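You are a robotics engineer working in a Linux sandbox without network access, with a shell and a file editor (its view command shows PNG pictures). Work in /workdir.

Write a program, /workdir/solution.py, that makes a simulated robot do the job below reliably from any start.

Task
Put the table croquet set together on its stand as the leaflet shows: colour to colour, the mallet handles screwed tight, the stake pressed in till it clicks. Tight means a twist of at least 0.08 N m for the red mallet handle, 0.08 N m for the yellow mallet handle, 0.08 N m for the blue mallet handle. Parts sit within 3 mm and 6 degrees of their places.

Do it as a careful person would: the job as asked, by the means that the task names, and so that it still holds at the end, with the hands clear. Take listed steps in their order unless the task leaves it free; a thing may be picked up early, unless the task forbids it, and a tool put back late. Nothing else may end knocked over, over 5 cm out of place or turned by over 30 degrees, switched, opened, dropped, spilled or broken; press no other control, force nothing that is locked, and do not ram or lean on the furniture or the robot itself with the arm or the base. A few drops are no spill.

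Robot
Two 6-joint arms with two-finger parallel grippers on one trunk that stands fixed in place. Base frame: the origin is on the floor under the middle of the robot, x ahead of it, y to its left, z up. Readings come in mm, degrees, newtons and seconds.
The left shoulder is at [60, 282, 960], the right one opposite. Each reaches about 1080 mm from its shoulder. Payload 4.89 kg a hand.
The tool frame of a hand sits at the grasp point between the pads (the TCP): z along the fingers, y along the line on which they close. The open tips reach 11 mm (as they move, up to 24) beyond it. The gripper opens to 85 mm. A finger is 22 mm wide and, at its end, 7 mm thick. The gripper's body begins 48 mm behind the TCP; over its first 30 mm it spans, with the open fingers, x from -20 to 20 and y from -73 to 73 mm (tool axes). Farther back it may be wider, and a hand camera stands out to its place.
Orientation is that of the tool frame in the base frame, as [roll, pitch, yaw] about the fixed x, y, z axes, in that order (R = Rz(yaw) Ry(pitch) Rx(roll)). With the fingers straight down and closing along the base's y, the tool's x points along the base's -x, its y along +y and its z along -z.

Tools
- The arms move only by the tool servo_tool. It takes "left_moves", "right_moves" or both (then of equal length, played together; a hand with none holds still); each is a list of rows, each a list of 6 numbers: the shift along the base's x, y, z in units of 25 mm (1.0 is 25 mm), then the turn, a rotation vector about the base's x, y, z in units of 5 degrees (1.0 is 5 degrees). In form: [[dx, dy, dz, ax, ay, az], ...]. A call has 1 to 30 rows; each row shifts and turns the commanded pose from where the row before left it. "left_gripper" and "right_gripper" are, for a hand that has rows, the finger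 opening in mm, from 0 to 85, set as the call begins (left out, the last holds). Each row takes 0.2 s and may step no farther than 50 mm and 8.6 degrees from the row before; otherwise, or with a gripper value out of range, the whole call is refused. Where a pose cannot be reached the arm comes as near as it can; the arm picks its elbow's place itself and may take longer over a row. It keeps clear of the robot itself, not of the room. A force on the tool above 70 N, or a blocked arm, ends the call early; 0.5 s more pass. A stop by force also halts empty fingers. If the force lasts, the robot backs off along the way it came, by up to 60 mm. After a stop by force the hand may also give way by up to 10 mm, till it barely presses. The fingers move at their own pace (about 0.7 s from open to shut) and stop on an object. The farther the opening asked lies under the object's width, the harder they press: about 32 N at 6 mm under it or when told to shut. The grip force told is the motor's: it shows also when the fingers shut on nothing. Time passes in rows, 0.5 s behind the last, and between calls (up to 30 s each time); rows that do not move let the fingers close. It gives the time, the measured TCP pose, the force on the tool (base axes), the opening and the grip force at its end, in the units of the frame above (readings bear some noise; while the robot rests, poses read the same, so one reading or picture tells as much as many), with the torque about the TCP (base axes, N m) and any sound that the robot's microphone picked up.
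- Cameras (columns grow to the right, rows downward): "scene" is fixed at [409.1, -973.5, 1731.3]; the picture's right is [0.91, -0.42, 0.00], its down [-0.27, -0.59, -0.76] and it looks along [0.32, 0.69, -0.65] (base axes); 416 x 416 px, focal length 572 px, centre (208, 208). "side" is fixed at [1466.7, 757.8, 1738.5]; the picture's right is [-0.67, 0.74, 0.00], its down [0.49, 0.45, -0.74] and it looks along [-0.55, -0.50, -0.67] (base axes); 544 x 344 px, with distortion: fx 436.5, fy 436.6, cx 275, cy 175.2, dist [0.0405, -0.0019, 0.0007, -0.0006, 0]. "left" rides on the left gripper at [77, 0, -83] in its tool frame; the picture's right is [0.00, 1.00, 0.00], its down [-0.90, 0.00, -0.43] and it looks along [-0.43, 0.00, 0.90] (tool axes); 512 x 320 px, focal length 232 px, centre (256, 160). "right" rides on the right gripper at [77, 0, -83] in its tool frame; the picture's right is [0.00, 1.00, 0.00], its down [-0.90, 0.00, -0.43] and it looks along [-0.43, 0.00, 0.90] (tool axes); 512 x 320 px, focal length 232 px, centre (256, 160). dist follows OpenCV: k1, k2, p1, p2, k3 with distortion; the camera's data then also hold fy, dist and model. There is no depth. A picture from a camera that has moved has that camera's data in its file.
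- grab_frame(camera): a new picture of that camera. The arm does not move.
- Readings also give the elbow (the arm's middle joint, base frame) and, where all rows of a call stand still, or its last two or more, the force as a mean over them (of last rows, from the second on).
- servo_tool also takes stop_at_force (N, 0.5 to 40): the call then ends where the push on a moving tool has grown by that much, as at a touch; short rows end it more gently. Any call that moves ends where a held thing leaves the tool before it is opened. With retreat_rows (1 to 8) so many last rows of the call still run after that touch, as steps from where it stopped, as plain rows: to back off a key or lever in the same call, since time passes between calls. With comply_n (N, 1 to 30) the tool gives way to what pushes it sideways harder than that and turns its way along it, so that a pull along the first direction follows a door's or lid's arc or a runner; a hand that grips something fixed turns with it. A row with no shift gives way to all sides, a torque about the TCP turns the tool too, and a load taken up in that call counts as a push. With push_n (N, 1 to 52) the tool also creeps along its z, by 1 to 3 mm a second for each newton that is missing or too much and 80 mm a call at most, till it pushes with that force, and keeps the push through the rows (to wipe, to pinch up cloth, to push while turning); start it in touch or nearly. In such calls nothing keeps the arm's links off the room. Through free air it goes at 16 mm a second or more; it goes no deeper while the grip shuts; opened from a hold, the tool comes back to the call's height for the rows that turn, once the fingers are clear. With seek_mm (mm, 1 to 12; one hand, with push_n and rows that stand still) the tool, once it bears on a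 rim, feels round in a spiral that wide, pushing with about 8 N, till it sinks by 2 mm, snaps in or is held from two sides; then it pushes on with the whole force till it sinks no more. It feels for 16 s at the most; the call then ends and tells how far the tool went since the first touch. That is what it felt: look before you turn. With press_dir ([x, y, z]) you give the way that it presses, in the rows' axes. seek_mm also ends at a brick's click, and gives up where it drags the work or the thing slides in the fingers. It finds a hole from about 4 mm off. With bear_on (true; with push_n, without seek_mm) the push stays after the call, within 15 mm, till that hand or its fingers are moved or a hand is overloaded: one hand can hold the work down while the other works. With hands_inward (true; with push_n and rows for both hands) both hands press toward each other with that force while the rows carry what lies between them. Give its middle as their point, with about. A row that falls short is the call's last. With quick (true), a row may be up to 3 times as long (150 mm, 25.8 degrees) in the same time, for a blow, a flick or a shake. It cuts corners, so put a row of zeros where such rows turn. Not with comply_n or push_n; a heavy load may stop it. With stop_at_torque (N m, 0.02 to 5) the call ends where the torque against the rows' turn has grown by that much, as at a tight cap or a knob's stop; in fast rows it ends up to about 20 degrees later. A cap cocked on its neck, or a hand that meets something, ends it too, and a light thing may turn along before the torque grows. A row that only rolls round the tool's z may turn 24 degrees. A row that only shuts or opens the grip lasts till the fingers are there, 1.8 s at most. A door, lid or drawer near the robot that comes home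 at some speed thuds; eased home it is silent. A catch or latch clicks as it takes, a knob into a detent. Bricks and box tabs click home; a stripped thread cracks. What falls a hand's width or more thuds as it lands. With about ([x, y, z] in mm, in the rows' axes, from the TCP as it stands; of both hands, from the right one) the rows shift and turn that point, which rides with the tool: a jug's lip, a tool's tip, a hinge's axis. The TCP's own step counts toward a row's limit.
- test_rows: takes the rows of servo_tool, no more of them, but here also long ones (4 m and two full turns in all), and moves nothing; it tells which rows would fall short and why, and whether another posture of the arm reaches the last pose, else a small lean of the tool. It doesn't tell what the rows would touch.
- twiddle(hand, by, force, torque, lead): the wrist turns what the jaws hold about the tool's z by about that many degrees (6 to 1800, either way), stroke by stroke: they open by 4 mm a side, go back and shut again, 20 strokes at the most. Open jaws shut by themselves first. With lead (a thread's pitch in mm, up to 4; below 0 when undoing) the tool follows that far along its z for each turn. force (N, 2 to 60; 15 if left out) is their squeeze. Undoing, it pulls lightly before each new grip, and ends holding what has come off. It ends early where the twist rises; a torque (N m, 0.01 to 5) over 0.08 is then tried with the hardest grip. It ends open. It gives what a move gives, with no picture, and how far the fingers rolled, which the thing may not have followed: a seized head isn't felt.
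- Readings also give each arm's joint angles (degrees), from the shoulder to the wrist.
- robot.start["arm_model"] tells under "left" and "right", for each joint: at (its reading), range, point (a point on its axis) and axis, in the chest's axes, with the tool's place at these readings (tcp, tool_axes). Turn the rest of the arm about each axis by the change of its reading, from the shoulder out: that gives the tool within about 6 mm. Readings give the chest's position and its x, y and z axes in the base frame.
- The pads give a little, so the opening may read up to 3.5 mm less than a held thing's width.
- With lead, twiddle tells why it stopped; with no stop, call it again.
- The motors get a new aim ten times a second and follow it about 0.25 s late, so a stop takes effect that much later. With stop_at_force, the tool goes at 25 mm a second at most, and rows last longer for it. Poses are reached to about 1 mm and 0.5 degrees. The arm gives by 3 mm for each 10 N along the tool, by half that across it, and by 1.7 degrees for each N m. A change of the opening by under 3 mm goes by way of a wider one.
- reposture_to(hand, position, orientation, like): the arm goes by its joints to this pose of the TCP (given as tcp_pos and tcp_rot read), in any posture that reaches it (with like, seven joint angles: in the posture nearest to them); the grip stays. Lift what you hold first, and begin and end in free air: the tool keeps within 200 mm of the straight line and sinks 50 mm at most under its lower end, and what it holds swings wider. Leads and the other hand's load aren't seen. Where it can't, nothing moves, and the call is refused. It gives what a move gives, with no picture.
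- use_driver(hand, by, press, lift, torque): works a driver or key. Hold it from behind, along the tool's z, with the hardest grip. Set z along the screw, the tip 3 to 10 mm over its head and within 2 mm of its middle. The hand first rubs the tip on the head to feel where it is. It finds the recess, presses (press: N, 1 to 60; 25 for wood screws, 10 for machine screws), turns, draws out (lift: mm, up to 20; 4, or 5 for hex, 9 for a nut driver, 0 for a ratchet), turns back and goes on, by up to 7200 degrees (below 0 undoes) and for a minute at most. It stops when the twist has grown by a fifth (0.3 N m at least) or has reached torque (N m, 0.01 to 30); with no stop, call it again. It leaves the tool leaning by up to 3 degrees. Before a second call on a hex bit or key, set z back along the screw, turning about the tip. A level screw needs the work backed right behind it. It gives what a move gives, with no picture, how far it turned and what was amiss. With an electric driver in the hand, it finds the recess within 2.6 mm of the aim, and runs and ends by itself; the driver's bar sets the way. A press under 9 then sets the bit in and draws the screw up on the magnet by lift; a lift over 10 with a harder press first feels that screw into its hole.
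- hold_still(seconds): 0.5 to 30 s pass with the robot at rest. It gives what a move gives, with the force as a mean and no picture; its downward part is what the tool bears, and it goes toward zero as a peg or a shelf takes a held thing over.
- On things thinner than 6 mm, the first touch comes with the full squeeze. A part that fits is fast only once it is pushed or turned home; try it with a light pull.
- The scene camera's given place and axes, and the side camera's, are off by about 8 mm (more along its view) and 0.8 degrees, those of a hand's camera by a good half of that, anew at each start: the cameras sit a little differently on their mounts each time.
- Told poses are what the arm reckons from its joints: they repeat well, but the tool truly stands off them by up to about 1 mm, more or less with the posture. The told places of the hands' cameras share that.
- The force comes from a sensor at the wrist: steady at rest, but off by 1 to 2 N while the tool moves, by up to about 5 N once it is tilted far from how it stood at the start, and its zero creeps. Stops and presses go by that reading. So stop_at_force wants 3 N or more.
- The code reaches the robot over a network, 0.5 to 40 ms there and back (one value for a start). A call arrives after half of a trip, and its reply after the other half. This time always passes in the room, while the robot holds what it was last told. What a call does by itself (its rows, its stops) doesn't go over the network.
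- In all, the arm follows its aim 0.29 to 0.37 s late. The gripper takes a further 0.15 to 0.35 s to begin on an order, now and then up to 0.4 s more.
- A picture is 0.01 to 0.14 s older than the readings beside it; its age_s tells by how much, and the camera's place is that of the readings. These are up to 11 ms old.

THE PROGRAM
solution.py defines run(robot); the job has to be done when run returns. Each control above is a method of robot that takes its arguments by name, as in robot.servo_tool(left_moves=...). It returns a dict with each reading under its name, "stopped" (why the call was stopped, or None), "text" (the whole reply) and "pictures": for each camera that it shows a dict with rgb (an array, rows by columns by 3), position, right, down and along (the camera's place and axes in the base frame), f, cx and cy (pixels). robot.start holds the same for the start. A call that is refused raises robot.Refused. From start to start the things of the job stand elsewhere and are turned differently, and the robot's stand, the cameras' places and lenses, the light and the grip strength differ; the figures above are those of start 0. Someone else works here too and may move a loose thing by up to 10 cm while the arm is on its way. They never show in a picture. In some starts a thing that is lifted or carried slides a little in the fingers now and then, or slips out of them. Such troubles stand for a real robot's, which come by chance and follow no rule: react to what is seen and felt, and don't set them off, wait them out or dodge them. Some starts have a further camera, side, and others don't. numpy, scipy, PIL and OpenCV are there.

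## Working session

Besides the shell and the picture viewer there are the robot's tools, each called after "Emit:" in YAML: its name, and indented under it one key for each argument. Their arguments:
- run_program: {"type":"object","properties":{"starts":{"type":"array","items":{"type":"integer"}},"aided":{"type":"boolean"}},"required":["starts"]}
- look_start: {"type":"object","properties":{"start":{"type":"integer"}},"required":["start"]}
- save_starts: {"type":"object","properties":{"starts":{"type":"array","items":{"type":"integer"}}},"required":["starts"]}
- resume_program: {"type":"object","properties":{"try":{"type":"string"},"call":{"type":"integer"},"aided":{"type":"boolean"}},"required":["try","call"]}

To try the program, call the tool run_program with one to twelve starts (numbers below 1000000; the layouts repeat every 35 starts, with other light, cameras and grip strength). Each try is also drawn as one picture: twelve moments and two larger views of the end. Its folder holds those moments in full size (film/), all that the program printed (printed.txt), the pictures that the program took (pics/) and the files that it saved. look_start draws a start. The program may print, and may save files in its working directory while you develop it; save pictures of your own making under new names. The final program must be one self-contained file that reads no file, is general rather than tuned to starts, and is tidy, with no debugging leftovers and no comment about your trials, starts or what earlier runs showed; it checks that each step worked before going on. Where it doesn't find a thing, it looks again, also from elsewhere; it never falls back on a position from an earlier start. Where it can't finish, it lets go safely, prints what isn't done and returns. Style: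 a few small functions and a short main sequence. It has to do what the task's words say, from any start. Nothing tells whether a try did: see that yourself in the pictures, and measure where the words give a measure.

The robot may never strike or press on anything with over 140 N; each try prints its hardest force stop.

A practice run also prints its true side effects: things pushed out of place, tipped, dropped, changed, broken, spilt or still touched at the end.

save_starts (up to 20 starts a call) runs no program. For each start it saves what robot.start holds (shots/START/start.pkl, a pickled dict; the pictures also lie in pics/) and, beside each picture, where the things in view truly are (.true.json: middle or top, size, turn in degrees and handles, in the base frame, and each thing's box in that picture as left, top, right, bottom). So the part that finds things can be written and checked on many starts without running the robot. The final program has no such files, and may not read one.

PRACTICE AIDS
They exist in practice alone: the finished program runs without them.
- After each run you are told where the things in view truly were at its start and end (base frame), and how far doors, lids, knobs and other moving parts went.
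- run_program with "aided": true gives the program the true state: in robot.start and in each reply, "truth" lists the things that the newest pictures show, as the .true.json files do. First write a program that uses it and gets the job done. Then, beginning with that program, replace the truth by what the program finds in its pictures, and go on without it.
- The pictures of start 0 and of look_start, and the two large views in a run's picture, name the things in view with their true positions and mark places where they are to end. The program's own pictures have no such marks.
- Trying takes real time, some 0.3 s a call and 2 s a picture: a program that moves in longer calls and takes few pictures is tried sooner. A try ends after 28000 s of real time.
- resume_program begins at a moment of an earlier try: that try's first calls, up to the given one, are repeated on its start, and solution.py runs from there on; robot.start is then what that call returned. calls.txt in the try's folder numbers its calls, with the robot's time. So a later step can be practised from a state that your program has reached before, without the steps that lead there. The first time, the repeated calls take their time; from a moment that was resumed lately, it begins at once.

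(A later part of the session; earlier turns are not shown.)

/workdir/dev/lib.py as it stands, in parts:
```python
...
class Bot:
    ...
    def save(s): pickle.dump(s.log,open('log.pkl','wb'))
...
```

Emit:
run_program:
  starts: [312,313,314,315,316,317,318,319,320,321,322,323]

```text
start 312: the program ran to its end; ended at 919 s after 321 calls; force stops 0; side effects: none; picture: runs/040_start312/film.png
truly, at the start (base frame, mm): croquet stand middle [833.0, 19.0, 758.0], turned 81.0 degrees; red mallet head middle [845.0, 417.0, 761.0], turned 119.0 degrees; red croquet ball middle [694.0, 48.0, 756.0], turned 146.0 degrees; yellow mallet head middle [667.0, 387.0, 760.0], turned -151.0 degrees; yellow croquet ball middle [706.0, 302.0, 764.0], turned 70.0 degrees; blue mallet head middle [936.0, 361.0, 761.0], turned -97.0 degrees; blue croquet ball middle [999.0, 107.0, 756.0], turned 174.0 degrees; wire hoop middle [729.0, -285.0, 782.0], turned -90.0 degrees; wire hoop middle [804.0, -285.0, 782.0], turned -90.0 degrees; wire hoop middle [728.0, -395.0, 782.0], turned -90.0 degrees; wire hoop middle [803.0, -395.0, 782.0], turned -90.0 degrees; red mallet handle middle [915.0, -370.0, 849.0], turned -90.0 degrees; yellow mallet handle middle [915.0, -250.0, 849.0], turned -90.0 degrees; blue mallet handle middle [915.0, -310.0, 849.0], turned -90.0 degrees; striped stake middle [915.0, -430.0, 803.0], turned -90.0 degrees; croquet parts board middle [825.0, 320.0, 746.0], turned -90.0 degrees
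truly, at the end (base frame, mm): croquet stand middle [727.0, 17.0, 758.0], turned 80.0 degrees; red mallet head middle [663.0, -60.0, 773.0], turned 82.0 degrees; red croquet ball middle [718.0, -70.0, 778.0], turned 137.0 degrees; yellow mallet head middle [678.0, 26.0, 773.0], turned 82.0 degrees; yellow croquet ball middle [733.0, 16.0, 778.0], turned 60.0 degrees; blue mallet head middle [693.0, 113.0, 773.0], turned -99.0 degrees; blue croquet ball middle [748.0, 103.0, 778.0], turned 160.0 degrees; wire hoop middle [776.0, -39.0, 794.0], turned -100.0 degrees; wire hoop middle [765.0, -96.0, 794.0], turned -100.0 degrees; wire hoop middle [801.0, 111.0, 794.0], turned -100.0 degrees; wire hoop middle [794.0, 53.0, 794.0], turned -100.0 degrees; red mallet handle middle [663.0, -60.0, 875.0], turned -67.0 degrees; yellow mallet handle middle [678.0, 26.0, 875.0], turned -54.0 degrees; blue mallet handle middle [693.0, 113.0, 875.0], turned -52.0 degrees; striped stake middle [784.0, 7.0, 816.0], turned -55.0 degrees; croquet parts board middle [824.0, -340.0, 751.0], turned -90.0 degrees
truly, parts that move: toaster cancel button slides from 0 (shut) to 2 (open) mm: -0 at the start, -0 to -0 on the way, -0 at the end
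The set is together.

start 313: the program ran to its end; ended at 898 s after 313 calls; force stops 0; side effects: none; picture: runs/040_start313/film.png
truly, at the start (base frame, mm): croquet stand middle [796.0, -64.0, 758.0], turned 100.0 degrees; red mallet head middle [905.0, 137.0, 758.0], turned -153.0 degrees; red croquet ball middle [677.0, 151.0, 764.0], turned 30.0 degrees; yellow mallet head middle [679.0, 384.0, 758.0], turned -74.0 degrees; yellow croquet ball middle [852.0, 200.0, 764.0], turned -81.0 degrees; blue mallet head middle [615.0, 218.0, 759.0], turned -50.0 degrees; blue croquet ball middle [630.0, 316.0, 764.0], turned 143.0 degrees; wire hoop middle [679.0, -335.0, 782.0], turned -90.0 degrees; wire hoop middle [754.0, -335.0, 782.0], turned -90.0 degrees; wire hoop middle [679.0, -445.0, 782.0], turned -90.0 degrees; wire hoop middle [754.0, -445.0, 782.0], turned -90.0 degrees; red mallet handle middle [865.0, -420.0, 849.0], turned -90.0 degrees; yellow mallet handle middle [865.0, -300.0, 849.0], turned -90.0 degrees; blue mallet handle middle [865.0, -360.0, 849.0], turned -90.0 degrees; striped stake middle [865.0, -480.0, 803.0], turned -90.0 degrees; croquet parts board middle [775.0, -390.0, 751.0], turned -90.0 degrees
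truly, at the end (base frame, mm): croquet stand middle [705.0, -65.0, 758.0], turned 100.0 degrees; red mallet head middle [671.0, -160.0, 773.0], turned 101.0 degrees; red croquet ball middle [726.0, -150.0, 778.0], turned 9.0 degrees; yellow mallet head middle [656.0, -74.0, 773.0], turned -79.0 degrees; yellow croquet ball middle [711.0, -64.0, 778.0], turned -101.0 degrees; blue mallet head middle [641.0, 13.0, 773.0], turned -79.0 degrees; blue croquet ball middle [696.0, 23.0, 778.0], turned 123.0 degrees; wire hoop middle [769.0, -101.0, 794.0], turned -80.0 degrees; wire hoop middle [779.0, -158.0, 794.0], turned -80.0 degrees; wire hoop middle [745.0, 49.0, 794.0], turned -80.0 degrees; wire hoop middle [753.0, -8.0, 794.0], turned -80.0 degrees; red mallet handle middle [671.0, -160.0, 875.0], turned -66.0 degrees; yellow mallet handle middle [656.0, -74.0, 875.0], turned -62.0 degrees; blue mallet handle middle [641.0, 13.0, 875.0], turned -43.0 degrees; striped stake middle [762.0, -55.0, 816.0], turned -66.0 degrees; toaster cancel button middle [720.0, 635.0, 778.0], slid to -0.0 (shut 0.0, open 2.0)
truly, parts that move: toaster cancel button slides from 0 (shut) to 2 (open) mm: -0 at the start, -0 to -0 on the way, -0 at the end
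The set is together.

start 314: the program ran to its end; ended at 1955 s after 846 calls; force stops 0; side effects: none; picture: runs/040_start314/film.png
truly, at the start (base frame, mm): croquet stand middle [791.0, 10.0, 758.0], turned -8.0 degrees; red mallet head middle [662.0, 546.0, 753.0], turned 14.0 degrees; red croquet ball middle [696.0, 156.0, 756.0], turned -19.0 degrees; yellow mallet head middle [905.0, 387.0, 761.0], turned -178.0 degrees; yellow croquet ball middle [661.0, 349.0, 764.0], turned -52.0 degrees; blue mallet head middle [802.0, 386.0, 761.0], turned -84.0 degrees; blue croquet ball middle [838.0, 174.0, 756.0], turned -167.0 degrees; wire hoop middle [674.0, -227.0, 782.0], turned -95.0 degrees; wire hoop middle [749.0, -234.0, 782.0], turned -95.0 degrees; wire hoop middle [664.0, -337.0, 782.0], turned -95.0 degrees; wire hoop middle [738.0, -344.0, 782.0], turned -95.0 degrees; red mallet handle middle [851.0, -329.0, 849.0], turned -95.0 degrees; yellow mallet handle middle [863.0, -210.0, 849.0], turned -95.0 degrees; blue mallet handle middle [857.0, -270.0, 849.0], turned -95.0 degrees; striped stake middle [846.0, -389.0, 803.0], turned -95.0 degrees; croquet parts board middle [765.0, -291.0, 751.0], turned -95.0 degrees
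truly, at the end (base frame, mm): croquet stand middle [718.0, 11.0, 758.0], turned 1.0 degrees; red mallet head middle [629.0, 60.0, 777.0], turned 7.0 degrees; red croquet ball middle [630.0, 3.0, 778.0], turned -48.0 degrees; yellow mallet head middle [717.0, 61.0, 773.0], turned -177.0 degrees; yellow croquet ball middle [718.0, 5.0, 778.0], turned -81.0 degrees; blue mallet head middle [804.0, 63.0, 773.0], turned -177.0 degrees; blue croquet ball middle [806.0, 7.0, 778.0], turned -165.0 degrees; wire hoop middle [672.0, -47.0, 794.0], turned 1.0 degrees; wire hoop middle [613.0, -48.0, 794.0], turned 1.0 degrees; wire hoop middle [766.0, -45.0, 794.0], turned 1.0 degrees; wire hoop middle [824.0, -44.0, 794.0], turned 1.0 degrees; red mallet handle middle [640.0, -34.0, 815.0], turned -38.0 degrees; yellow mallet handle middle [717.0, 61.0, 875.0], turned -73.0 degrees; blue mallet handle middle [804.0, 63.0, 875.0], turned -56.0 degrees; striped stake middle [719.0, -47.0, 816.0], turned 15.0 degrees; croquet parts board middle [775.0, 370.0, 746.0], turned -90.0 degrees
truly, parts that move: toaster cancel button slides from 0 (shut) to 2 (open) mm: -0 at the start, -0 to -0 on the way, -0 at the end
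hoop 2: it does not sit in its place
stake: it slipped out of the fingers
stake: it was not found
red ball: it does not sit in its place
red ball: it was not found
red ball: it was not found
red ball: it was not found
red ball: it was not found
red ball: it was not found
red mallet handle: it does not sit in its place
red mallet handle: it was not found
red mallet handle: it was not found
red mallet handle: it was not found
red mallet handle: it was not found
red mallet handle: it was not found
Not done: red ball, red mallet handle

start 315: the program ran to its end; ended at 934 s after 315 calls; force stops 0; side effects: none; picture: runs/040_start315/film.png
truly, at the start (base frame, mm): croquet stand middle [824.0, -45.0, 758.0], turned 130.0 degrees; red mallet head middle [769.0, 160.0, 753.0], turned 22.0 degrees; red croquet ball middle [1014.0, 269.0, 756.0], turned 105.0 degrees; yellow mallet head middle [884.0, 404.0, 761.0], turned -156.0 degrees; yellow croquet ball middle [1022.0, 144.0, 756.0], turned 107.0 degrees; blue mallet head middle [688.0, 221.0, 761.0], turned 56.0 degrees; blue croquet ball middle [703.0, 411.0, 764.0], turned 45.0 degrees; wire hoop middle [727.0, -282.0, 782.0], turned -90.0 degrees; wire hoop middle [802.0, -282.0, 782.0], turned -90.0 degrees; wire hoop middle [727.0, -392.0, 782.0], turned -90.0 degrees; wire hoop middle [802.0, -392.0, 782.0], turned -90.0 degrees; red mallet handle middle [913.0, -368.0, 849.0], turned -90.0 degrees; yellow mallet handle middle [914.0, -248.0, 849.0], turned -90.0 degrees; blue mallet handle middle [913.0, -308.0, 849.0], turned -90.0 degrees; striped stake middle [913.0, -428.0, 803.0], turned -90.0 degrees; croquet parts board middle [825.0, 320.0, 746.0], turned -90.0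 degrees
truly, at the end (base frame, mm): croquet stand middle [749.0, -2.0, 758.0], turned 112.0 degrees; red mallet head middle [737.0, -102.0, 773.0], turned -66.0 degrees; red croquet ball middle [789.0, -81.0, 778.0], turned 68.0 degrees; yellow mallet head middle [703.0, -20.0, 773.0], turned 114.0 degrees; yellow croquet ball middle [755.0, 1.0, 778.0], turned 96.0 degrees; blue mallet head middle [670.0, 61.0, 773.0], turned -66.0 degrees; blue croquet ball middle [722.0, 82.0, 778.0], turned 6.0 degrees; wire hoop middle [821.0, -23.0, 794.0], turned -68.0 degrees; wire hoop middle [844.0, -76.0, 794.0], turned -68.0 degrees; wire hoop middle [763.0, 117.0, 794.0], turned 112.0 degrees; wire hoop middle [784.0, 63.0, 794.0], turned -68.0 degrees; red mallet handle middle [737.0, -102.0, 875.0], turned -62.0 degrees; yellow mallet handle middle [703.0, -20.0, 875.0], turned -66.0 degrees; blue mallet handle middle [670.0, 61.0, 875.0], turned -66.0 degrees; striped stake middle [803.0, 20.0, 816.0], turned 7.0 degrees; croquet parts board middle [823.0, -337.0, 751.0], turned -90.0 degrees
truly, parts that move: toaster cancel button slides from 0 (shut) to 2 (open) mm: -0 at the start, -0 to -0 on the way, -0 at the end
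The set is together.

start 316: the program ran to its end; ended at 795 s after 280 calls; force stops 0; side effects: none; picture: runs/040_start316/film.png
truly, at the start (base frame, mm): croquet stand middle [750.0, 47.0, 758.0], turned 85.0 degrees; red mallet head middle [785.0, 426.0, 761.0], turned -166.0 degrees; red croquet ball middle [899.0, 308.0, 764.0], turned 102.0 degrees; yellow mallet head middle [859.0, 381.0, 761.0], turned -176.0 degrees; yellow croquet ball middle [613.0, 81.0, 756.0], turned 21.0 degrees; blue mallet head middle [936.0, 167.0, 753.0], turned 56.0 degrees; blue croquet ball middle [626.0, 196.0, 756.0], turned -171.0 degrees; wire hoop middle [679.0, -235.0, 782.0], turned -90.0 degrees; wire hoop middle [754.0, -235.0, 782.0], turned -90.0 degrees; wire hoop middle [678.0, -345.0, 782.0], turned -90.0 degrees; wire hoop middle [753.0, -345.0, 782.0], turned -90.0 degrees; red mallet handle middle [865.0, -320.0, 849.0], turned -90.0 degrees; yellow mallet handle middle [865.0, -200.0, 849.0], turned -90.0 degrees; blue mallet handle middle [865.0, -260.0, 849.0], turned -90.0 degrees; striped stake middle [865.0, -380.0, 803.0], turned -90.0 degrees; croquet parts board middle [775.0, -290.0, 751.0], turned -90.0 degrees
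truly, at the end (base frame, mm): croquet stand middle [750.0, 46.0, 758.0], turned 85.0 degrees; red mallet head middle [692.0, -36.0, 773.0], turned 86.0 degrees; red croquet ball middle [748.0, -42.0, 778.0], turned 66.0 degrees; yellow mallet head middle [700.0, 51.0, 773.0], turned 86.0 degrees; yellow croquet ball middle [756.0, 46.0, 778.0], turned 15.0 degrees; blue mallet head middle [709.0, 139.0, 773.0], turned 86.0 degrees; blue croquet ball middle [765.0, 133.0, 778.0], turned -177.0 degrees; wire hoop middle [803.0, -6.0, 794.0], turned -96.0 degrees; wire hoop middle [800.0, -64.0, 794.0], turned -95.0 degrees; wire hoop middle [817.0, 145.0, 794.0], turned -96.0 degrees; wire hoop middle [811.0, 88.0, 794.0], turned -95.0 degrees; red mallet handle middle [692.0, -36.0, 875.0], turned -62.0 degrees; yellow mallet handle middle [700.0, 51.0, 875.0], turned -62.0 degrees; blue mallet handle middle [709.0, 139.0, 875.0], turned -43.0 degrees; striped stake middle [808.0, 41.0, 816.0], turned -66.0 degrees; croquet parts board middle [784.0, 368.0, 746.0], turned -87.0 degrees
The set is together.

start 317: the program ran to its end; ended at 885 s after 312 calls; force stops 0; side effects: none; picture: runs/040_start317/film.png
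truly, at the start (base frame, mm): croquet stand middle [752.0, -17.0, 758.0], turned -14.0 degrees; red mallet head middle [889.0, 187.0, 753.0], turned 45.0 degrees; red croquet ball middle [673.0, 133.0, 756.0], turned -22.0 degrees; yellow mallet head middle [770.0, 477.0, 761.0], turned 133.0 degrees; yellow croquet ball middle [805.0, 145.0, 756.0], turned -62.0 degrees; blue mallet head middle [680.0, 555.0, 753.0], turned -124.0 degrees; blue croquet ball middle [835.0, 471.0, 764.0], turned 73.0 degrees; wire hoop middle [679.0, -235.0, 782.0], turned -90.0 degrees; wire hoop middle [754.0, -235.0, 782.0], turned -90.0 degrees; wire hoop middle [678.0, -345.0, 782.0], turned -90.0 degrees; wire hoop middle [753.0, -345.0, 782.0], turned -90.0 degrees; red mallet handle middle [865.0, -320.0, 849.0], turned -90.0 degrees; yellow mallet handle middle [865.0, -200.0, 849.0], turned -90.0 degrees; blue mallet handle middle [865.0, -260.0, 849.0], turned -90.0 degrees; striped stake middle [865.0, -380.0, 803.0], turned -90.0 degrees; croquet parts board middle [775.0, 370.0, 746.0], turned -90.0 degrees
truly, at the end (base frame, mm): croquet stand middle [738.0, -17.0, 758.0], turned 20.0 degrees; red mallet head middle [638.0, -1.0, 773.0], turned 22.0 degrees; red croquet ball middle [658.0, -53.0, 778.0], turned -32.0 degrees; yellow mallet head middle [720.0, 30.0, 773.0], turned 22.0 degrees; yellow croquet ball middle [740.0, -22.0, 778.0], turned -72.0 degrees; blue mallet head middle [804.0, 61.0, 773.0], turned -158.0 degrees; blue croquet ball middle [823.0, 8.0, 778.0], turned 34.0 degrees; wire hoop middle [713.0, -86.0, 794.0], turned -160.0 degrees; wire hoop middle [659.0, -106.0, 794.0], turned -160.0 degrees; wire hoop middle [857.0, -36.0,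 794.0], turned 20.0 degrees; wire hoop middle [802.0, -55.0, 794.0], turned 20.0 degrees; red mallet handle middle [638.0, -1.0, 875.0], turned -50.0 degrees; yellow mallet handle middle [720.0, 30.0, 875.0], turned -66.0 degrees; blue mallet handle middle [804.0, 61.0, 875.0], turned -69.0 degrees; striped stake middle [758.0, -71.0, 816.0], turned -70.0 degrees; croquet parts board middle [775.0, 370.0, 746.0], turned -90.0 degrees
The set is together.

start 318: the program ran to its end; ended at 855 s after 302 calls; force stops 0; side effects: none; picture: runs/040_start318/film.png
truly, at the start (base frame, mm): croquet stand middle [773.0, -136.0, 758.0], turned 15.0 degrees; red mallet head middle [845.0, 354.0, 761.0], turned 17.0 degrees; red croquet ball middle [697.0, 16.0, 756.0], turned 106.0 degrees; yellow mallet head middle [603.0, 200.0, 757.0], turned 74.0 degrees; yellow croquet ball middle [787.0, 160.0, 764.0], turned 106.0 degrees; blue mallet head middle [838.0, 51.0, 753.0], turned -29.0 degrees; blue croquet ball middle [861.0, 233.0, 764.0], turned 36.0 degrees; wire hoop middle [678.0, -335.0, 782.0], turned -90.0 degrees; wire hoop middle [753.0, -335.0, 782.0], turned -90.0 degrees; wire hoop middle [678.0, -445.0, 782.0], turned -90.0 degrees; wire hoop middle [753.0, -445.0, 782.0], turned -90.0 degrees; red mallet handle middle [865.0, -420.0, 849.0], turned -90.0 degrees; yellow mallet handle middle [865.0, -300.0, 849.0], turned -90.0 degrees; blue mallet handle middle [865.0, -360.0, 849.0], turned -90.0 degrees; striped stake middle [865.0, -480.0, 803.0], turned -90.0 degrees; croquet parts board middle [775.0, -390.0, 751.0], turned -90.0 degrees
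truly, at the end (base frame, mm): croquet stand middle [731.0, -105.0, 758.0], turned 40.0 degrees; red mallet head middle [631.0, -124.0, 773.0], turned 42.0 degrees; red croquet ball middle [668.0, -167.0, 778.0], turned 87.0 degrees; yellow mallet head middle [698.0, -67.0, 773.0], turned 42.0 degrees; yellow croquet ball middle [734.0, -110.0, 778.0], turned 87.0 degrees; blue mallet head middle [765.0, -10.0, 773.0], turned 42.0 degrees; blue croquet ball middle [801.0, -53.0, 778.0], turned 19.0 degrees; wire hoop middle [731.0, -179.0, 794.0], turned -140.0 degrees; wire hoop middle [689.0, -219.0, 794.0], turned -140.0 degrees; wire hoop middle [847.0, -81.0, 794.0], turned -139.0 degrees; wire hoop middle [804.0, -119.0, 794.0], turned -140.0 degrees; red mallet handle middle [631.0, -124.0, 875.0], turned -57.0 degrees; yellow mallet handle middle [698.0, -67.0, 875.0], turned -64.0 degrees; blue mallet handle middle [765.0, -10.0, 875.0], turned -62.0 degrees; striped stake middle [768.0, -149.0, 816.0], turned -64.0 degrees; croquet parts board middle [775.0, -391.0, 751.0], turned -90.0 degrees
truly, parts that move: toaster cancel button slides from 0 (shut) to 2 (open) mm: -0 at the start, -0 to -0 on the way, -0 at the end
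The set is together.

start 319: the program ran to its end; ended at 898 s after 321 calls; force stops 0; side effects: none; picture: runs/040_start319/film.png
truly, at the start (base frame, mm): croquet stand middle [804.0, 2.0, 758.0], turned 3.0 degrees; red mallet head middle [863.0, 255.0, 761.0], turned 127.0 degrees; red croquet ball middle [643.0, 235.0, 756.0], turned 42.0 degrees; yellow mallet head middle [792.0, 148.0, 753.0], turned -143.0 degrees; yellow croquet ball middle [625.0, 373.0, 764.0], turned -141.0 degrees; blue mallet head middle [602.0, 151.0, 753.0], turned 79.0 degrees; blue croquet ball middle [915.0, 154.0, 756.0], turned -149.0 degrees; wire hoop middle [663.0, -233.0, 782.0], turned -89.0 degrees; wire hoop middle [738.0, -231.0, 782.0], turned -89.0 degrees; wire hoop middle [664.0, -343.0, 782.0], turned -89.0 degrees; wire hoop middle [739.0, -341.0, 782.0], turned -89.0 degrees; red mallet handle middle [850.0, -315.0, 849.0], turned -89.0 degrees; yellow mallet handle middle [849.0, -195.0, 849.0], turned -89.0 degrees; blue mallet handle middle [849.0, -255.0, 849.0], turned -89.0 degrees; striped stake middle [851.0, -375.0, 803.0], turned -89.0 degrees; croquet parts board middle [760.0, -286.0, 751.0], turned -89.0 degrees
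truly, at the end (base frame, mm): croquet stand middle [716.0, 3.0, 758.0], turned 3.0 degrees; red mallet head middle [626.0, 48.0, 773.0], turned -175.0 degrees; red croquet ball middle [629.0, -8.0, 778.0], turned 15.0 degrees; yellow mallet head middle [714.0, 53.0, 773.0], turned -176.0 degrees; yellow croquet ball middle [717.0, -3.0, 778.0], turned -168.0 degrees; blue mallet head middle [802.0, 57.0, 773.0], turned -176.0 degrees; blue croquet ball middle [805.0, 1.0, 778.0], turned -176.0 degrees; wire hoop middle [673.0, -57.0, 794.0], turned 3.0 degrees; wire hoop middle [615.0, -62.0, 794.0], turned 3.0 degrees; wire hoop middle [824.0, -49.0, 794.0], turned 3.0 degrees; wire hoop middle [766.0, -53.0, 794.0], turned 3.0 degrees; red mallet handle middle [626.0, 48.0, 875.0], turned -57.0 degrees; yellow mallet handle middle [714.0, 53.0, 875.0], turned -71.0 degrees; blue mallet handle middle [802.0, 57.0, 875.0], turned -68.0 degrees; striped stake middle [719.0, -55.0, 816.0], turned -61.0 degrees; croquet parts board middle [775.0, 370.0, 746.0], turned -90.0 degrees
The set is together.

start 320: the program ran to its end; ended at 937 s after 345 calls; force stops 0; side effects: none; picture: runs/040_start320/film.png
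truly, at the start (base frame, mm): croquet stand middle [861.0, 97.0, 758.0], turned 82.0 degrees; red mallet head middle [674.0, 565.0, 758.0], turned 85.0 degrees; red croquet ball middle [749.0, 532.0, 764.0], turned -110.0 degrees; yellow mallet head middle [843.0, 488.0, 761.0], turned -142.0 degrees; yellow croquet ball middle [692.0, -5.0, 756.0], turned 75.0 degrees; blue mallet head middle [926.0, 327.0, 761.0], turned -14.0 degrees; blue croquet ball middle [827.0, 303.0, 764.0], turned -4.0 degrees; wire hoop middle [722.0, -180.0, 782.0], turned -93.0 degrees; wire hoop middle [797.0, -183.0, 782.0], turned -93.0 degrees; wire hoop middle [717.0, -290.0, 782.0], turned -93.0 degrees; wire hoop middle [792.0, -293.0, 782.0], turned -93.0 degrees; red mallet handle middle [905.0, -273.0, 849.0], turned -93.0 degrees; yellow mallet handle middle [910.0, -154.0, 849.0], turned -93.0 degrees; blue mallet handle middle [907.0, -214.0, 849.0], turned -93.0 degrees; striped stake middle [902.0, -333.0, 803.0], turned -93.0 degrees; croquet parts board middle [825.0, 420.0, 746.0], turned -90.0 degrees
truly, at the end (base frame, mm): croquet stand middle [727.0, 37.0, 758.0], turned 82.0 degrees; red mallet head middle [665.0, -44.0, 773.0], turned -97.0 degrees; red croquet ball middle [720.0, -51.0, 778.0], turned 154.0 degrees; yellow mallet head middle [677.0, 44.0, 773.0], turned 83.0 degrees; yellow croquet ball middle [733.0, 36.0, 778.0], turned 67.0 degrees; blue mallet head middle [690.0, 131.0, 773.0], turned 83.0 degrees; blue croquet ball middle [745.0, 123.0, 778.0], turned -15.0 degrees; wire hoop middle [779.0, -19.0, 794.0], turned -98.0 degrees; wire hoop middle [768.0, -76.0, 794.0], turned -98.0 degrees; wire hoop middle [800.0, 132.0, 794.0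], turned -98.0 degrees; wire hoop middle [792.0, 74.0, 794.0], turned -98.0 degrees; red mallet handle middle [665.0, -44.0, 875.0], turned -64.0 degrees; yellow mallet handle middle [677.0, 44.0, 875.0], turned -68.0 degrees; blue mallet handle middle [690.0, 131.0, 875.0], turned -70.0 degrees; striped stake middle [784.0, 28.0, 816.0], turned -71.0 degrees; croquet parts board middle [825.0, 420.0, 746.0], turned -90.0 degrees
The set is together.

start 321: the program ran to its end; ended at 774 s after 275 calls; force stops 0; side effects: none; picture: runs/040_start321/film.png
truly, at the start (base frame, mm): croquet stand middle [697.0, -27.0, 758.0], turned -71.0 degrees; red mallet head middle [888.0, 133.0, 753.0], turned -46.0 degrees; red croquet ball middle [684.0, 169.0, 756.0], turned -159.0 degrees; yellow mallet head middle [864.0, 310.0, 761.0], turned 86.0 degrees; yellow croquet ball middle [703.0, 304.0, 764.0], turned -5.0 degrees; blue mallet head middle [681.0, 464.0, 758.0], turned -101.0 degrees; blue croquet ball middle [914.0, 349.0, 764.0], turned -109.0 degrees; wire hoop middle [679.0, -285.0, 782.0], turned -90.0 degrees; wire hoop middle [754.0, -285.0, 782.0], turned -90.0 degrees; wire hoop middle [678.0, -395.0, 782.0], turned -90.0 degrees; wire hoop middle [753.0, -395.0, 782.0], turned -90.0 degrees; red mallet handle middle [865.0, -370.0, 849.0], turned -90.0 degrees; yellow mallet handle middle [865.0, -250.0, 849.0], turned -90.0 degrees; blue mallet handle middle [865.0, -310.0, 849.0], turned -90.0 degrees; striped stake middle [865.0, -430.0, 803.0], turned -90.0 degrees; croquet parts board middle [775.0, -340.0, 751.0], turned -90.0 degrees
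truly, at the end (base frame, mm): croquet stand middle [697.0, -27.0, 758.0], turned -71.0 degrees; red mallet head middle [716.0, 72.0, 773.0], turned -71.0 degrees; red croquet ball middle [663.0, 54.0, 778.0], turned -170.0 degrees; yellow mallet head middle [744.0, -11.0, 773.0], turned 110.0 degrees; yellow croquet ball middle [691.0, -29.0, 778.0], turned -46.0 degrees; blue mallet head middle [772.0, -94.0, 773.0], turned 110.0 degrees; blue croquet ball middle [719.0, -112.0, 778.0], turned -150.0 degrees; wire hoop middle [609.0, 54.0, 794.0], turned -71.0 degrees; wire hoop middle [628.0, -1.0, 794.0], turned -71.0 degrees; wire hoop middle [658.0, -90.0, 794.0], turned -71.0 degrees; wire hoop middle [674.0, -145.0, 794.0], turned -71.0 degrees; red mallet handle middle [716.0, 72.0, 875.0], turned -46.0 degrees; yellow mallet handle middle [744.0, -11.0, 875.0], turned -66.0 degrees; blue mallet handle middle [772.0, -94.0, 875.0], turned -64.0 degrees; striped stake middle [642.0, -46.0, 816.0], turned -59.0 degrees; croquet parts board middle [775.0, -340.0, 751.0], turned -90.0 degrees
truly, parts that move: toaster cancel button slides from 0 (shut) to 2 (open) mm: -0 at the start, -0 to -0 on the way, -0 at the end
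The set is together.

start 322: the program ran to its end; ended at 865 s after 292 calls; force stops 0; side effects: none; picture: runs/040_start322/film.png
truly, at the start (base frame, mm): croquet stand middle [747.0, 29.0, 758.0], turned 150.0 degrees; red mallet head middle [612.0, 500.0, 759.0], turned 149.0 degrees; red croquet ball middle [882.0, 335.0, 764.0], turned 8.0 degrees; yellow mallet head middle [680.0, 218.0, 753.0], turned -63.0 degrees; yellow croquet ball middle [752.0, 378.0, 764.0], turned -60.0 degrees; blue mallet head middle [799.0, 224.0, 753.0], turned 107.0 degrees; blue croquet ball middle [824.0, 328.0, 764.0], turned -95.0 degrees; wire hoop middle [679.0, -185.0, 782.0], turned -90.0 degrees; wire hoop middle [754.0, -185.0, 782.0], turned -90.0 degrees; wire hoop middle [678.0, -295.0, 782.0], turned -90.0 degrees; wire hoop middle [754.0, -295.0, 782.0], turned -90.0 degrees; red mallet handle middle [865.0, -270.0, 849.0], turned -90.0 degrees; yellow mallet handle middle [865.0, -150.0, 849.0], turned -90.0 degrees; blue mallet handle middle [865.0, -210.0, 849.0], turned -90.0 degrees; striped stake middle [865.0, -330.0, 803.0], turned -90.0 degrees; croquet parts board middle [775.0, -240.0, 751.0], turned -90.0 degrees
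truly, at the end (base frame, mm): croquet stand middle [747.0, 29.0, 758.0], turned 150.0 degrees; red mallet head middle [798.0, -58.0, 773.0], turned -28.0 degrees; red croquet ball middle [826.0, -10.0, 778.0], turned -21.0 degrees; yellow mallet head middle [722.0, -14.0, 773.0], turned -28.0 degrees; yellow croquet ball middle [750.0, 34.0, 778.0], turned -89.0 degrees; blue mallet head middle [646.0, 29.0, 773.0], turned 152.0 degrees; blue croquet ball middle [674.0, 78.0, 778.0], turned -125.0 degrees; wire hoop middle [817.0, 56.0, 794.0], turned -30.0 degrees; wire hoop middle [866.0, 26.0, 794.0], turned -30.0 degrees; wire hoop middle [685.0, 131.0, 794.0], turned -30.0 degrees; wire hoop middle [735.0, 102.0, 794.0], turned -30.0 degrees; red mallet handle middle [798.0, -58.0, 875.0], turned -72.0 degrees; yellow mallet handle middle [722.0, -14.0, 875.0], turned -72.0 degrees; blue mallet handle middle [646.0, 29.0, 875.0], turned -66.0 degrees; striped stake middle [776.0, 79.0, 816.0], turned -60.0 degrees; croquet parts board middle [775.0, 420.0, 746.0], turned -90.0 degrees
The set is together.

start 323: the program ran to its end; ended at 1083 s after 395 calls; force stops 0; side effects: none; picture: runs/040_start323/film.png
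truly, at the start (base frame, mm): croquet stand middle [848.0, 8.0, 758.0], turned 94.0 degrees; red mallet head middle [679.0, 79.0, 753.0], turned -1.0 degrees; red croquet ball middle [629.0, 195.0, 756.0], turned -156.0 degrees; yellow mallet head middle [802.0, 240.0, 760.0], turned -149.0 degrees; yellow croquet ball middle [709.0, 176.0, 756.0], turned -62.0 degrees; blue mallet head middle [756.0, 440.0, 761.0], turned 27.0 degrees; blue croquet ball middle [649.0, 540.0, 756.0], turned -43.0 degrees; wire hoop middle [679.0, -235.0, 782.0], turned -90.0 degrees; wire hoop middle [754.0, -235.0, 782.0], turned -90.0 degrees; wire hoop middle [678.0, -345.0, 782.0], turned -90.0 degrees; wire hoop middle [753.0, -345.0, 782.0], turned -90.0 degrees; red mallet handle middle [865.0, -320.0, 849.0], turned -90.0 degrees; yellow mallet handle middle [865.0, -200.0, 849.0], turned -90.0 degrees; blue mallet handle middle [865.0, -260.0, 849.0], turned -90.0 degrees; striped stake middle [865.0, -380.0, 803.0], turned -90.0 degrees; croquet parts board middle [764.0, 367.0, 746.0], turned -91.0 degrees
truly, at the end (base frame, mm): croquet stand middle [744.0, 7.0, 758.0], turned 94.0 degrees; red mallet head middle [700.0, -85.0, 773.0], turned 95.0 degrees; red croquet ball middle [756.0, -81.0, 778.0], turned 141.0 degrees; yellow mallet head middle [694.0, 4.0, 773.0], turned -85.0 degrees; yellow croquet ball middle [750.0, 7.0, 778.0], turned -28.0 degrees; blue mallet head middle [689.0, 91.0, 773.0], turned -85.0 degrees; blue croquet ball middle [744.0, 95.0, 778.0], turned -129.0 degrees; wire hoop middle [806.0, -36.0, 794.0], turned -86.0 degrees; wire hoop middle [810.0, -94.0, 794.0], turned -86.0 degrees; wire hoop middle [796.0, 115.0, 794.0],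 turned -86.0 degrees; wire hoop middle [801.0, 57.0, 794.0], turned -86.0 degrees; red mallet handle middle [700.0, -85.0, 875.0], turned -68.0 degrees; yellow mallet handle middle [694.0, 4.0, 875.0], turned -67.0 degrees; blue mallet handle middle [689.0, 91.0, 875.0], turned -55.0 degrees; striped stake middle [802.0, 11.0, 816.0], turned -57.0 degrees; croquet parts board middle [764.0, 367.0, 746.0], turned -91.0 degrees
blue mallet head: it slipped out of the fingers
blue mallet head: it slipped out of the fingers
The set is together.
```

View /workdir/runs/040_start314/film.png

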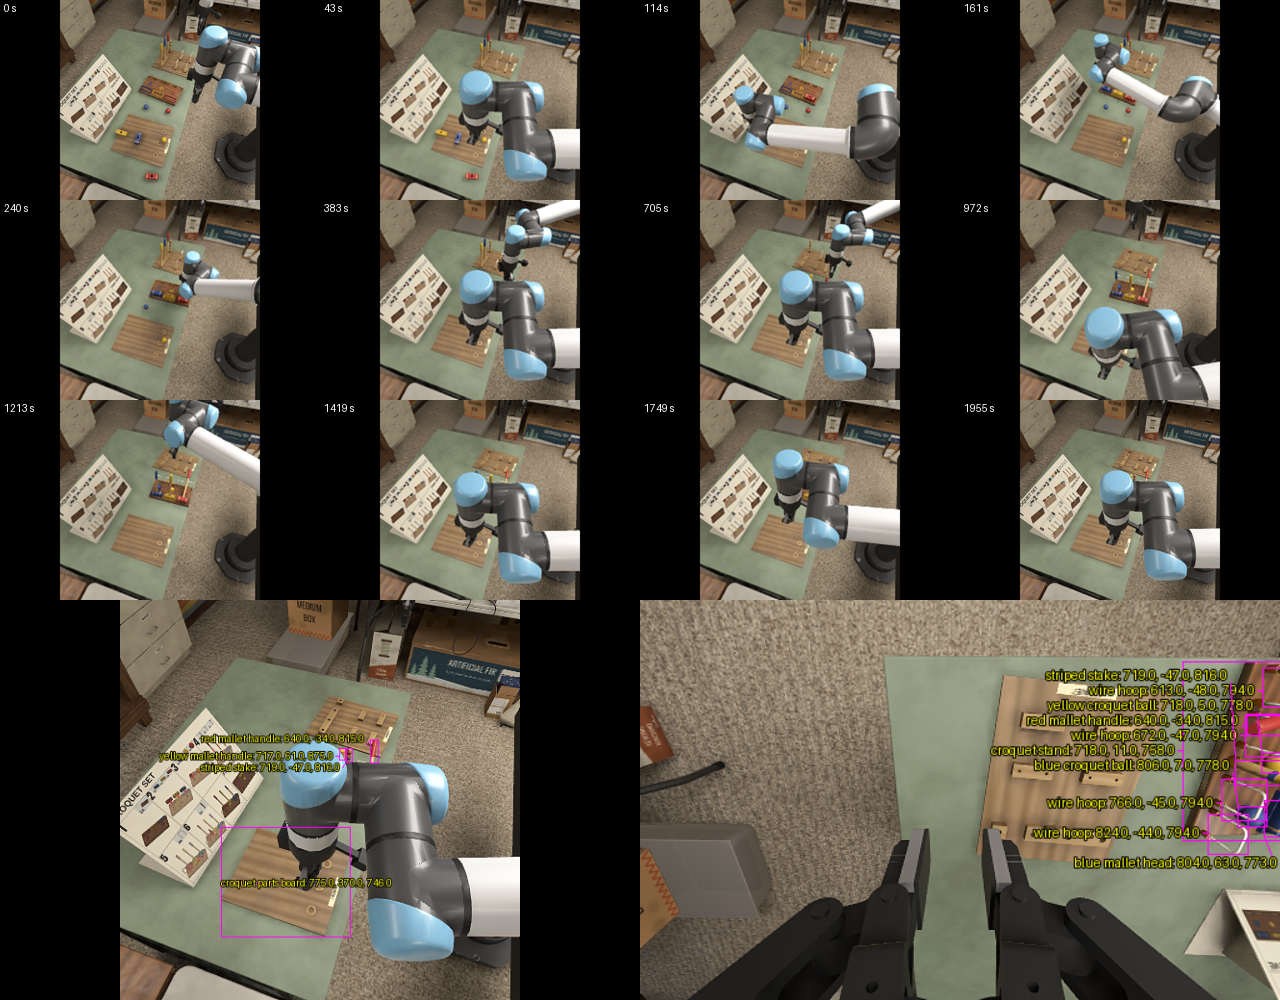

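```bash
cd /workdir/runs/040_start314; awk '$2>780 && $2<1500' calls.txt | awk '{printf "%s:%s:%s ", $1,$2,substr($4,1,1)}' | fold -w 220; echo; ls pics/*.png | sed 's/pics.//; s/.png//; s/_left/L/; s/_right/R/' | tr '\n' ' '; cat pics/$(ls pics | grep json | tail -1)
```

```text
266:782.0:s 267:782.0:g 268:787.0:s 269:787.0:g 270:788.5:s 271:791.1:s 272:792.3:s 273:794.0:s 274:795.2:s 275:802.0:s 276:802.0:g 277:808.3:s 278:808.3:g 279:809.8:s 280:812.4:s 281:813.8:s 282:815.0:s 283:816.8:s 284:
821.5:s 285:828.3:s 286:830.5:s 287:830.5:g 288:831.8:s 289:831.9:g 290:833.3:s 291:834.5:s 292:836.6:s 293:837.8:s 294:839.6:s 295:840.9:s 296:840.9:g 297:844.8:s 298:847.2:s 299:849.2:s 300:851.1:s 301:851.1:g 302:857.
0:s 303:860.8:s 304:860.8:g 305:862.3:s 306:864.9:s 307:866.3:s 308:868.0:s 309:869.2:s 310:873.0:s 311:873.0:g 312:874.5:s 313:876.5:s 314:877.7:s 315:879.5:s 316:880.8:s 317:880.8:g 318:884.9:s 319:884.9:g 320:886.4:s 
321:889.0:s 322:890.4:s 323:892.0:s 324:893.2:s 325:897.0:s 326:897.1:g 327:898.5:s 328:900.6:s 329:901.8:s 330:903.6:s 331:904.9:s 332:904.9:g 333:909.7:s 334:909.7:g 335:911.2:s 336:913.8:s 337:915.3:s 338:916.9:s 339:
918.1:s 340:922.6:s 341:923.3:s 342:928.4:s 343:929.8:s 344:934.0:s 345:934.0:g 346:937.1:s 347:937.1:g 348:940.2:s 349:940.2:g 350:944.3:s 351:944.3:g 352:947.5:s 353:947.5:g 354:950.4:s 355:950.4:g 356:958.3:s 357:958.
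3:g 358:961.4:s 359:961.4:g 360:964.2:s 361:964.2:g 362:969.1:s 363:969.1:g 364:972.4:s 365:972.4:g 366:975.3:s 367:975.3:g 368:984.5:s 369:984.5:g 370:987.5:s 371:987.6:g 372:990.6:s 373:990.6:g 374:993.7:s 375:993.7:g 
376:997.0:s 377:997.0:g 378:999.9:s 379:999.9:g 380:1009.2:s 381:1009.2:g 382:1012.9:s 383:1012.9:g 384:1016.0:s 385:1016.0:g 386:1019.1:s 387:1019.1:g 388:1023.5:s 389:1023.6:g 390:1026.8:s 391:1026.8:g 392:1029.7:s 393
:1029.7:g 394:1037.1:s 395:1037.1:g 396:1040.1:s 397:1040.1:g 398:1043.2:s 399:1043.2:g 400:1047.9:s 401:1047.9:g 402:1051.2:s 403:1051.2:g 404:1054.1:s 405:1054.1:g 406:1063.1:s 407:1063.1:g 408:1066.2:s 409:1066.2:g 41
0:1069.0:s 411:1069.0:g 412:1072.1:s 413:1072.1:g 414:1075.4:s 415:1075.4:g 416:1078.3:s 417:1078.3:g 418:1086.7:s 419:1086.7:g 420:1089.8:s 421:1089.8:g 422:1092.9:s 423:1092.9:g 424:1097.5:s 425:1097.6:g 426:1100.8:s 4
27:1100.8:g 428:1103.7:s 429:1103.7:g 430:1111.6:s 431:1111.6:g 432:1114.6:s 433:1114.6:g 434:1117.7:s 435:1117.7:g 436:1122.4:s 437:1122.4:g 438:1125.7:s 439:1125.7:g 440:1128.6:s 441:1128.6:g 442:1138.7:s 443:1138.8:g 
444:1141.8:s 445:1141.8:g 446:1144.7:s 447:1144.7:g 448:1147.7:s 449:1147.8:g 450:1151.0:s 451:1151.0:g 452:1153.9:s 453:1153.9:g 454:1161.9:s 455:1161.9:g 456:1165.0:s 457:1165.0:g 458:1168.0:s 459:1168.0:g 460:1172.7:s
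 461:1172.7:g 462:1176.0:s 463:1176.0:g 464:1178.8:s 465:1178.9:g 466:1186.2:s 467:1186.2:g 468:1189.3:s 469:1189.3:g 470:1192.1:s 471:1192.2:g 472:1197.0:s 473:1197.0:g 474:1200.3:s 475:1200.3:g 476:1203.2:s 477:1203.2:
g 478:1212.8:s 479:1212.8:g 480:1215.9:s 481:1215.9:g 482:1219.0:s 483:1219.0:g 484:1221.9:s 485:1221.9:g 486:1225.2:s 487:1225.2:g 488:1228.1:s 489:1228.1:g 490:1235.3:s 491:1235.3:g 492:1238.4:s 493:1238.4:g 494:1241.5
:s 495:1241.5:g 496:1246.3:s 497:1246.3:g 498:1249.7:s 499:1249.7:g 500:1252.5:s 501:1252.5:g 502:1260.0:s 503:1260.0:g 504:1263.1:s 505:1263.1:g 506:1266.2:s 507:1266.2:g 508:1270.9:s 509:1270.9:g 510:1274.2:s 511:1274.
2:g 512:1277.0:s 513:1277.0:g 514:1286.5:s 515:1286.5:g 516:1289.6:s 517:1289.6:g 518:1292.6:s 519:1292.6:g 520:1295.7:s 521:1295.7:g 522:1299.0:s 523:1299.0:g 524:1301.9:s 525:1301.9:g 526:1309.0:s 527:1309.0:g 528:1312
.1:s 529:1312.1:g 530:1315.2:s 531:1315.2:g 532:1319.9:s 533:1319.9:g 534:1323.2:s 535:1323.2:g 536:1326.1:s 537:1326.1:g 538:1332.7:s 539:1332.7:g 540:1335.8:s 541:1335.8:g 542:1338.9:s 543:1338.9:g 544:1343.6:s 545:134
3.6:g 546:1347.0:s 547:1347.0:g 548:1349.8:s 549:1349.8:g 550:1359.2:s 551:1359.2:g 552:1362.3:s 553:1362.3:g 554:1365.2:s 555:1365.2:g 556:1368.1:s 557:1368.1:g 558:1371.4:s 559:1371.4:g 560:1374.3:s 561:1374.3:g 562:13
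83.4:s 563:1383.4:g 564:1387.3:s 565:1389.7:s 566:1391.7:s 567:1393.5:s 568:1393.6:g 569:1397.5:s 570:1399.9:s 571:1401.9:s 572:1403.7:s 573:1403.7:g 574:1408.7:s 575:1412.5:s 576:1412.5:g 577:1415.6:s 578:1415.6:g 579:1
418.7:s 580:1418.7:g 581:1420.0:s 582:1424.0:s 583:1424.0:g 584:1427.3:s 585:1427.3:g 586:1430.2:s 587:1430.2:g 588:1439.8:s 589:1439.8:g 590:1445.3:s 591:1445.3:g 592:1449.7:s 593:1449.7:g 594:1451.2:s 595:1452.9:s 596:
1453.7:s 597:1455.5:s 598:1458.8:s 599:1458.8:g 600:1464.3:s 601:1464.3:g 602:1469.0:s 603:1469.0:g 604:1470.5:s 605:1473.1:s 606:1474.3:s 607:1476.0:s 608:1477.2:s 609:1484.2:s 610:1484.2:g 611:1491.5:s 612:1491.5:g 613
:1493.0:s 614:1495.7:s 615:1497.1:s 616:1498.3:s 
000L 000R 000_scene 000_side 003L 006L 008L 012R 014R 017R 020L 023L 028R 031R 034L 045L 053L 057L 066L 072L 074L 083L 091L 094L 096L 099L 101R 103R 106R 109L 120L 122L 130L 138L 140L 148L 156L 158L 166L 172L 174R 185R 191R 199R 201R 208R 216R 224R 226R 233R 242L 250L 253R 261R 270R 272R 279R 288R 293L 295L 297L 300R 302R 304R 306R 308R 311R 318R 320L 330L 332L 339L 344L 347R 354R 361R 363R 370R 376R 378R 390L 392L 394L 396R 398R 400R 402L 404L 406L 408R 411R 413R 415L 417L 419L 421R 423R 425R 427L 429L 431L 433L 435R 438R 440R 442L 444L 446L 448R 450R 452R 454L 456L 458L 460R 462R 464R 467L 469L 471L 473R 475R 477R 479L 481L 483L 485R 487R 489R 491L 493L 496L 498R 500R 502R 504L 506L 508L 510R 512R 514R 516L 518L 520L 522R 524R 526R 529L 531L 533L 535R 537R 539R 541L 543L 545L 547R 549R 551R 553L 555L 557L 559R 561R 564R 566L 568L 570L 572R 574R 576R 578L 580L 582L 584R 586R 588R 590L 592L 594L 596R 599R 601R 603L 605L 607L 609R 611R 613R 615R 620R 625R 628L 630L 633L 636R 638R 640R 642R 644R 646R 652R 654R 656R 663R 665L 674L 676L 683L 685L 687L 689L 692L 694L 696L 699R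 701R 703R 705L 707L 709L 711R 714R 716R 718L 720L 722L 724R 726R 728R 730L 732L 734L 736R 738R 740R 742L 744L 746L 748R 750R 752R 755L 757L 759L 761R 763R 765R 767L 769L 771L 773R 775R 777R 779L 781L 783L 785R 787R 789R 791L 793L 795L 797R 799R 802R 804L 806L 808L 810R 812R 814R 816L 818L 820L 822R 824R 826R 828L 830L 832L 834R 836R 838R 840L 842L 844L 846R 848R 851R 853L 855L 857L 859R 861R 863R 865L 867L 869L 871R 873R 875R 877R 879R 881R 886R 889L 891L 893L 895L 897L 900L 902L 904L {"position": [594.8, -51.1, 996.9], "right": [-0.0236, 0.9997, 0.0008], "down": [0.9025, 0.021, 0.4302], "along": [0.43, 0.0109, -0.9027], "f": 232.3, "cx": 256.0, "cy": 160.0, "age_s": 0.042}
```

```bash
cd /workdir/dev; cat > pc.py <<'E'
# pc.py RUN call call ... : pictures taken at (or next after) these calls
import sys,glob,os
from PIL import Image,ImageDraw
run='/workdir/runs/'+sys.argv[1]
g=[int(l.split()[0]) for l in open(run+'/calls.txt') if 'grab_frame' in l]
fs=sorted((f for f in glob.glob(run+'/pics/*.png') if not os.path.basename(f).startswith('000_')),key=lambda f:int(os.path.basename(f).split('_')[0]))
assert len(g)==len(fs),(len(g),len(fs))
want=[int(a) for a in sys.argv[2:]]
n=len(want); cols=3 if n>4 else 2; s=(512,320) if n>4 else (768,480)
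W=Image.new('RGB',(cols*s[0],-(-n//cols)*s[1]))
for i,c in enumerate(want):
    k=next(k for k,x in enumerate(g) if x>=c)
    im=Image.open(fs[k]).convert('RGB').resize(s,Image.LANCZOS); ImageDraw.Draw(im).text((4,4),f'{g[k]} {os.path.basename(fs[k])}',fill=(255,255,0))
    W.paste(im,((i%cols)*s[0],(i//cols)*s[1]))
W.save('/tmp/a.png')
E
python3 pc.py 040_start314 319 326 332 334 345 347 351 353 355 357 363 365
```

```text
(no output)
```

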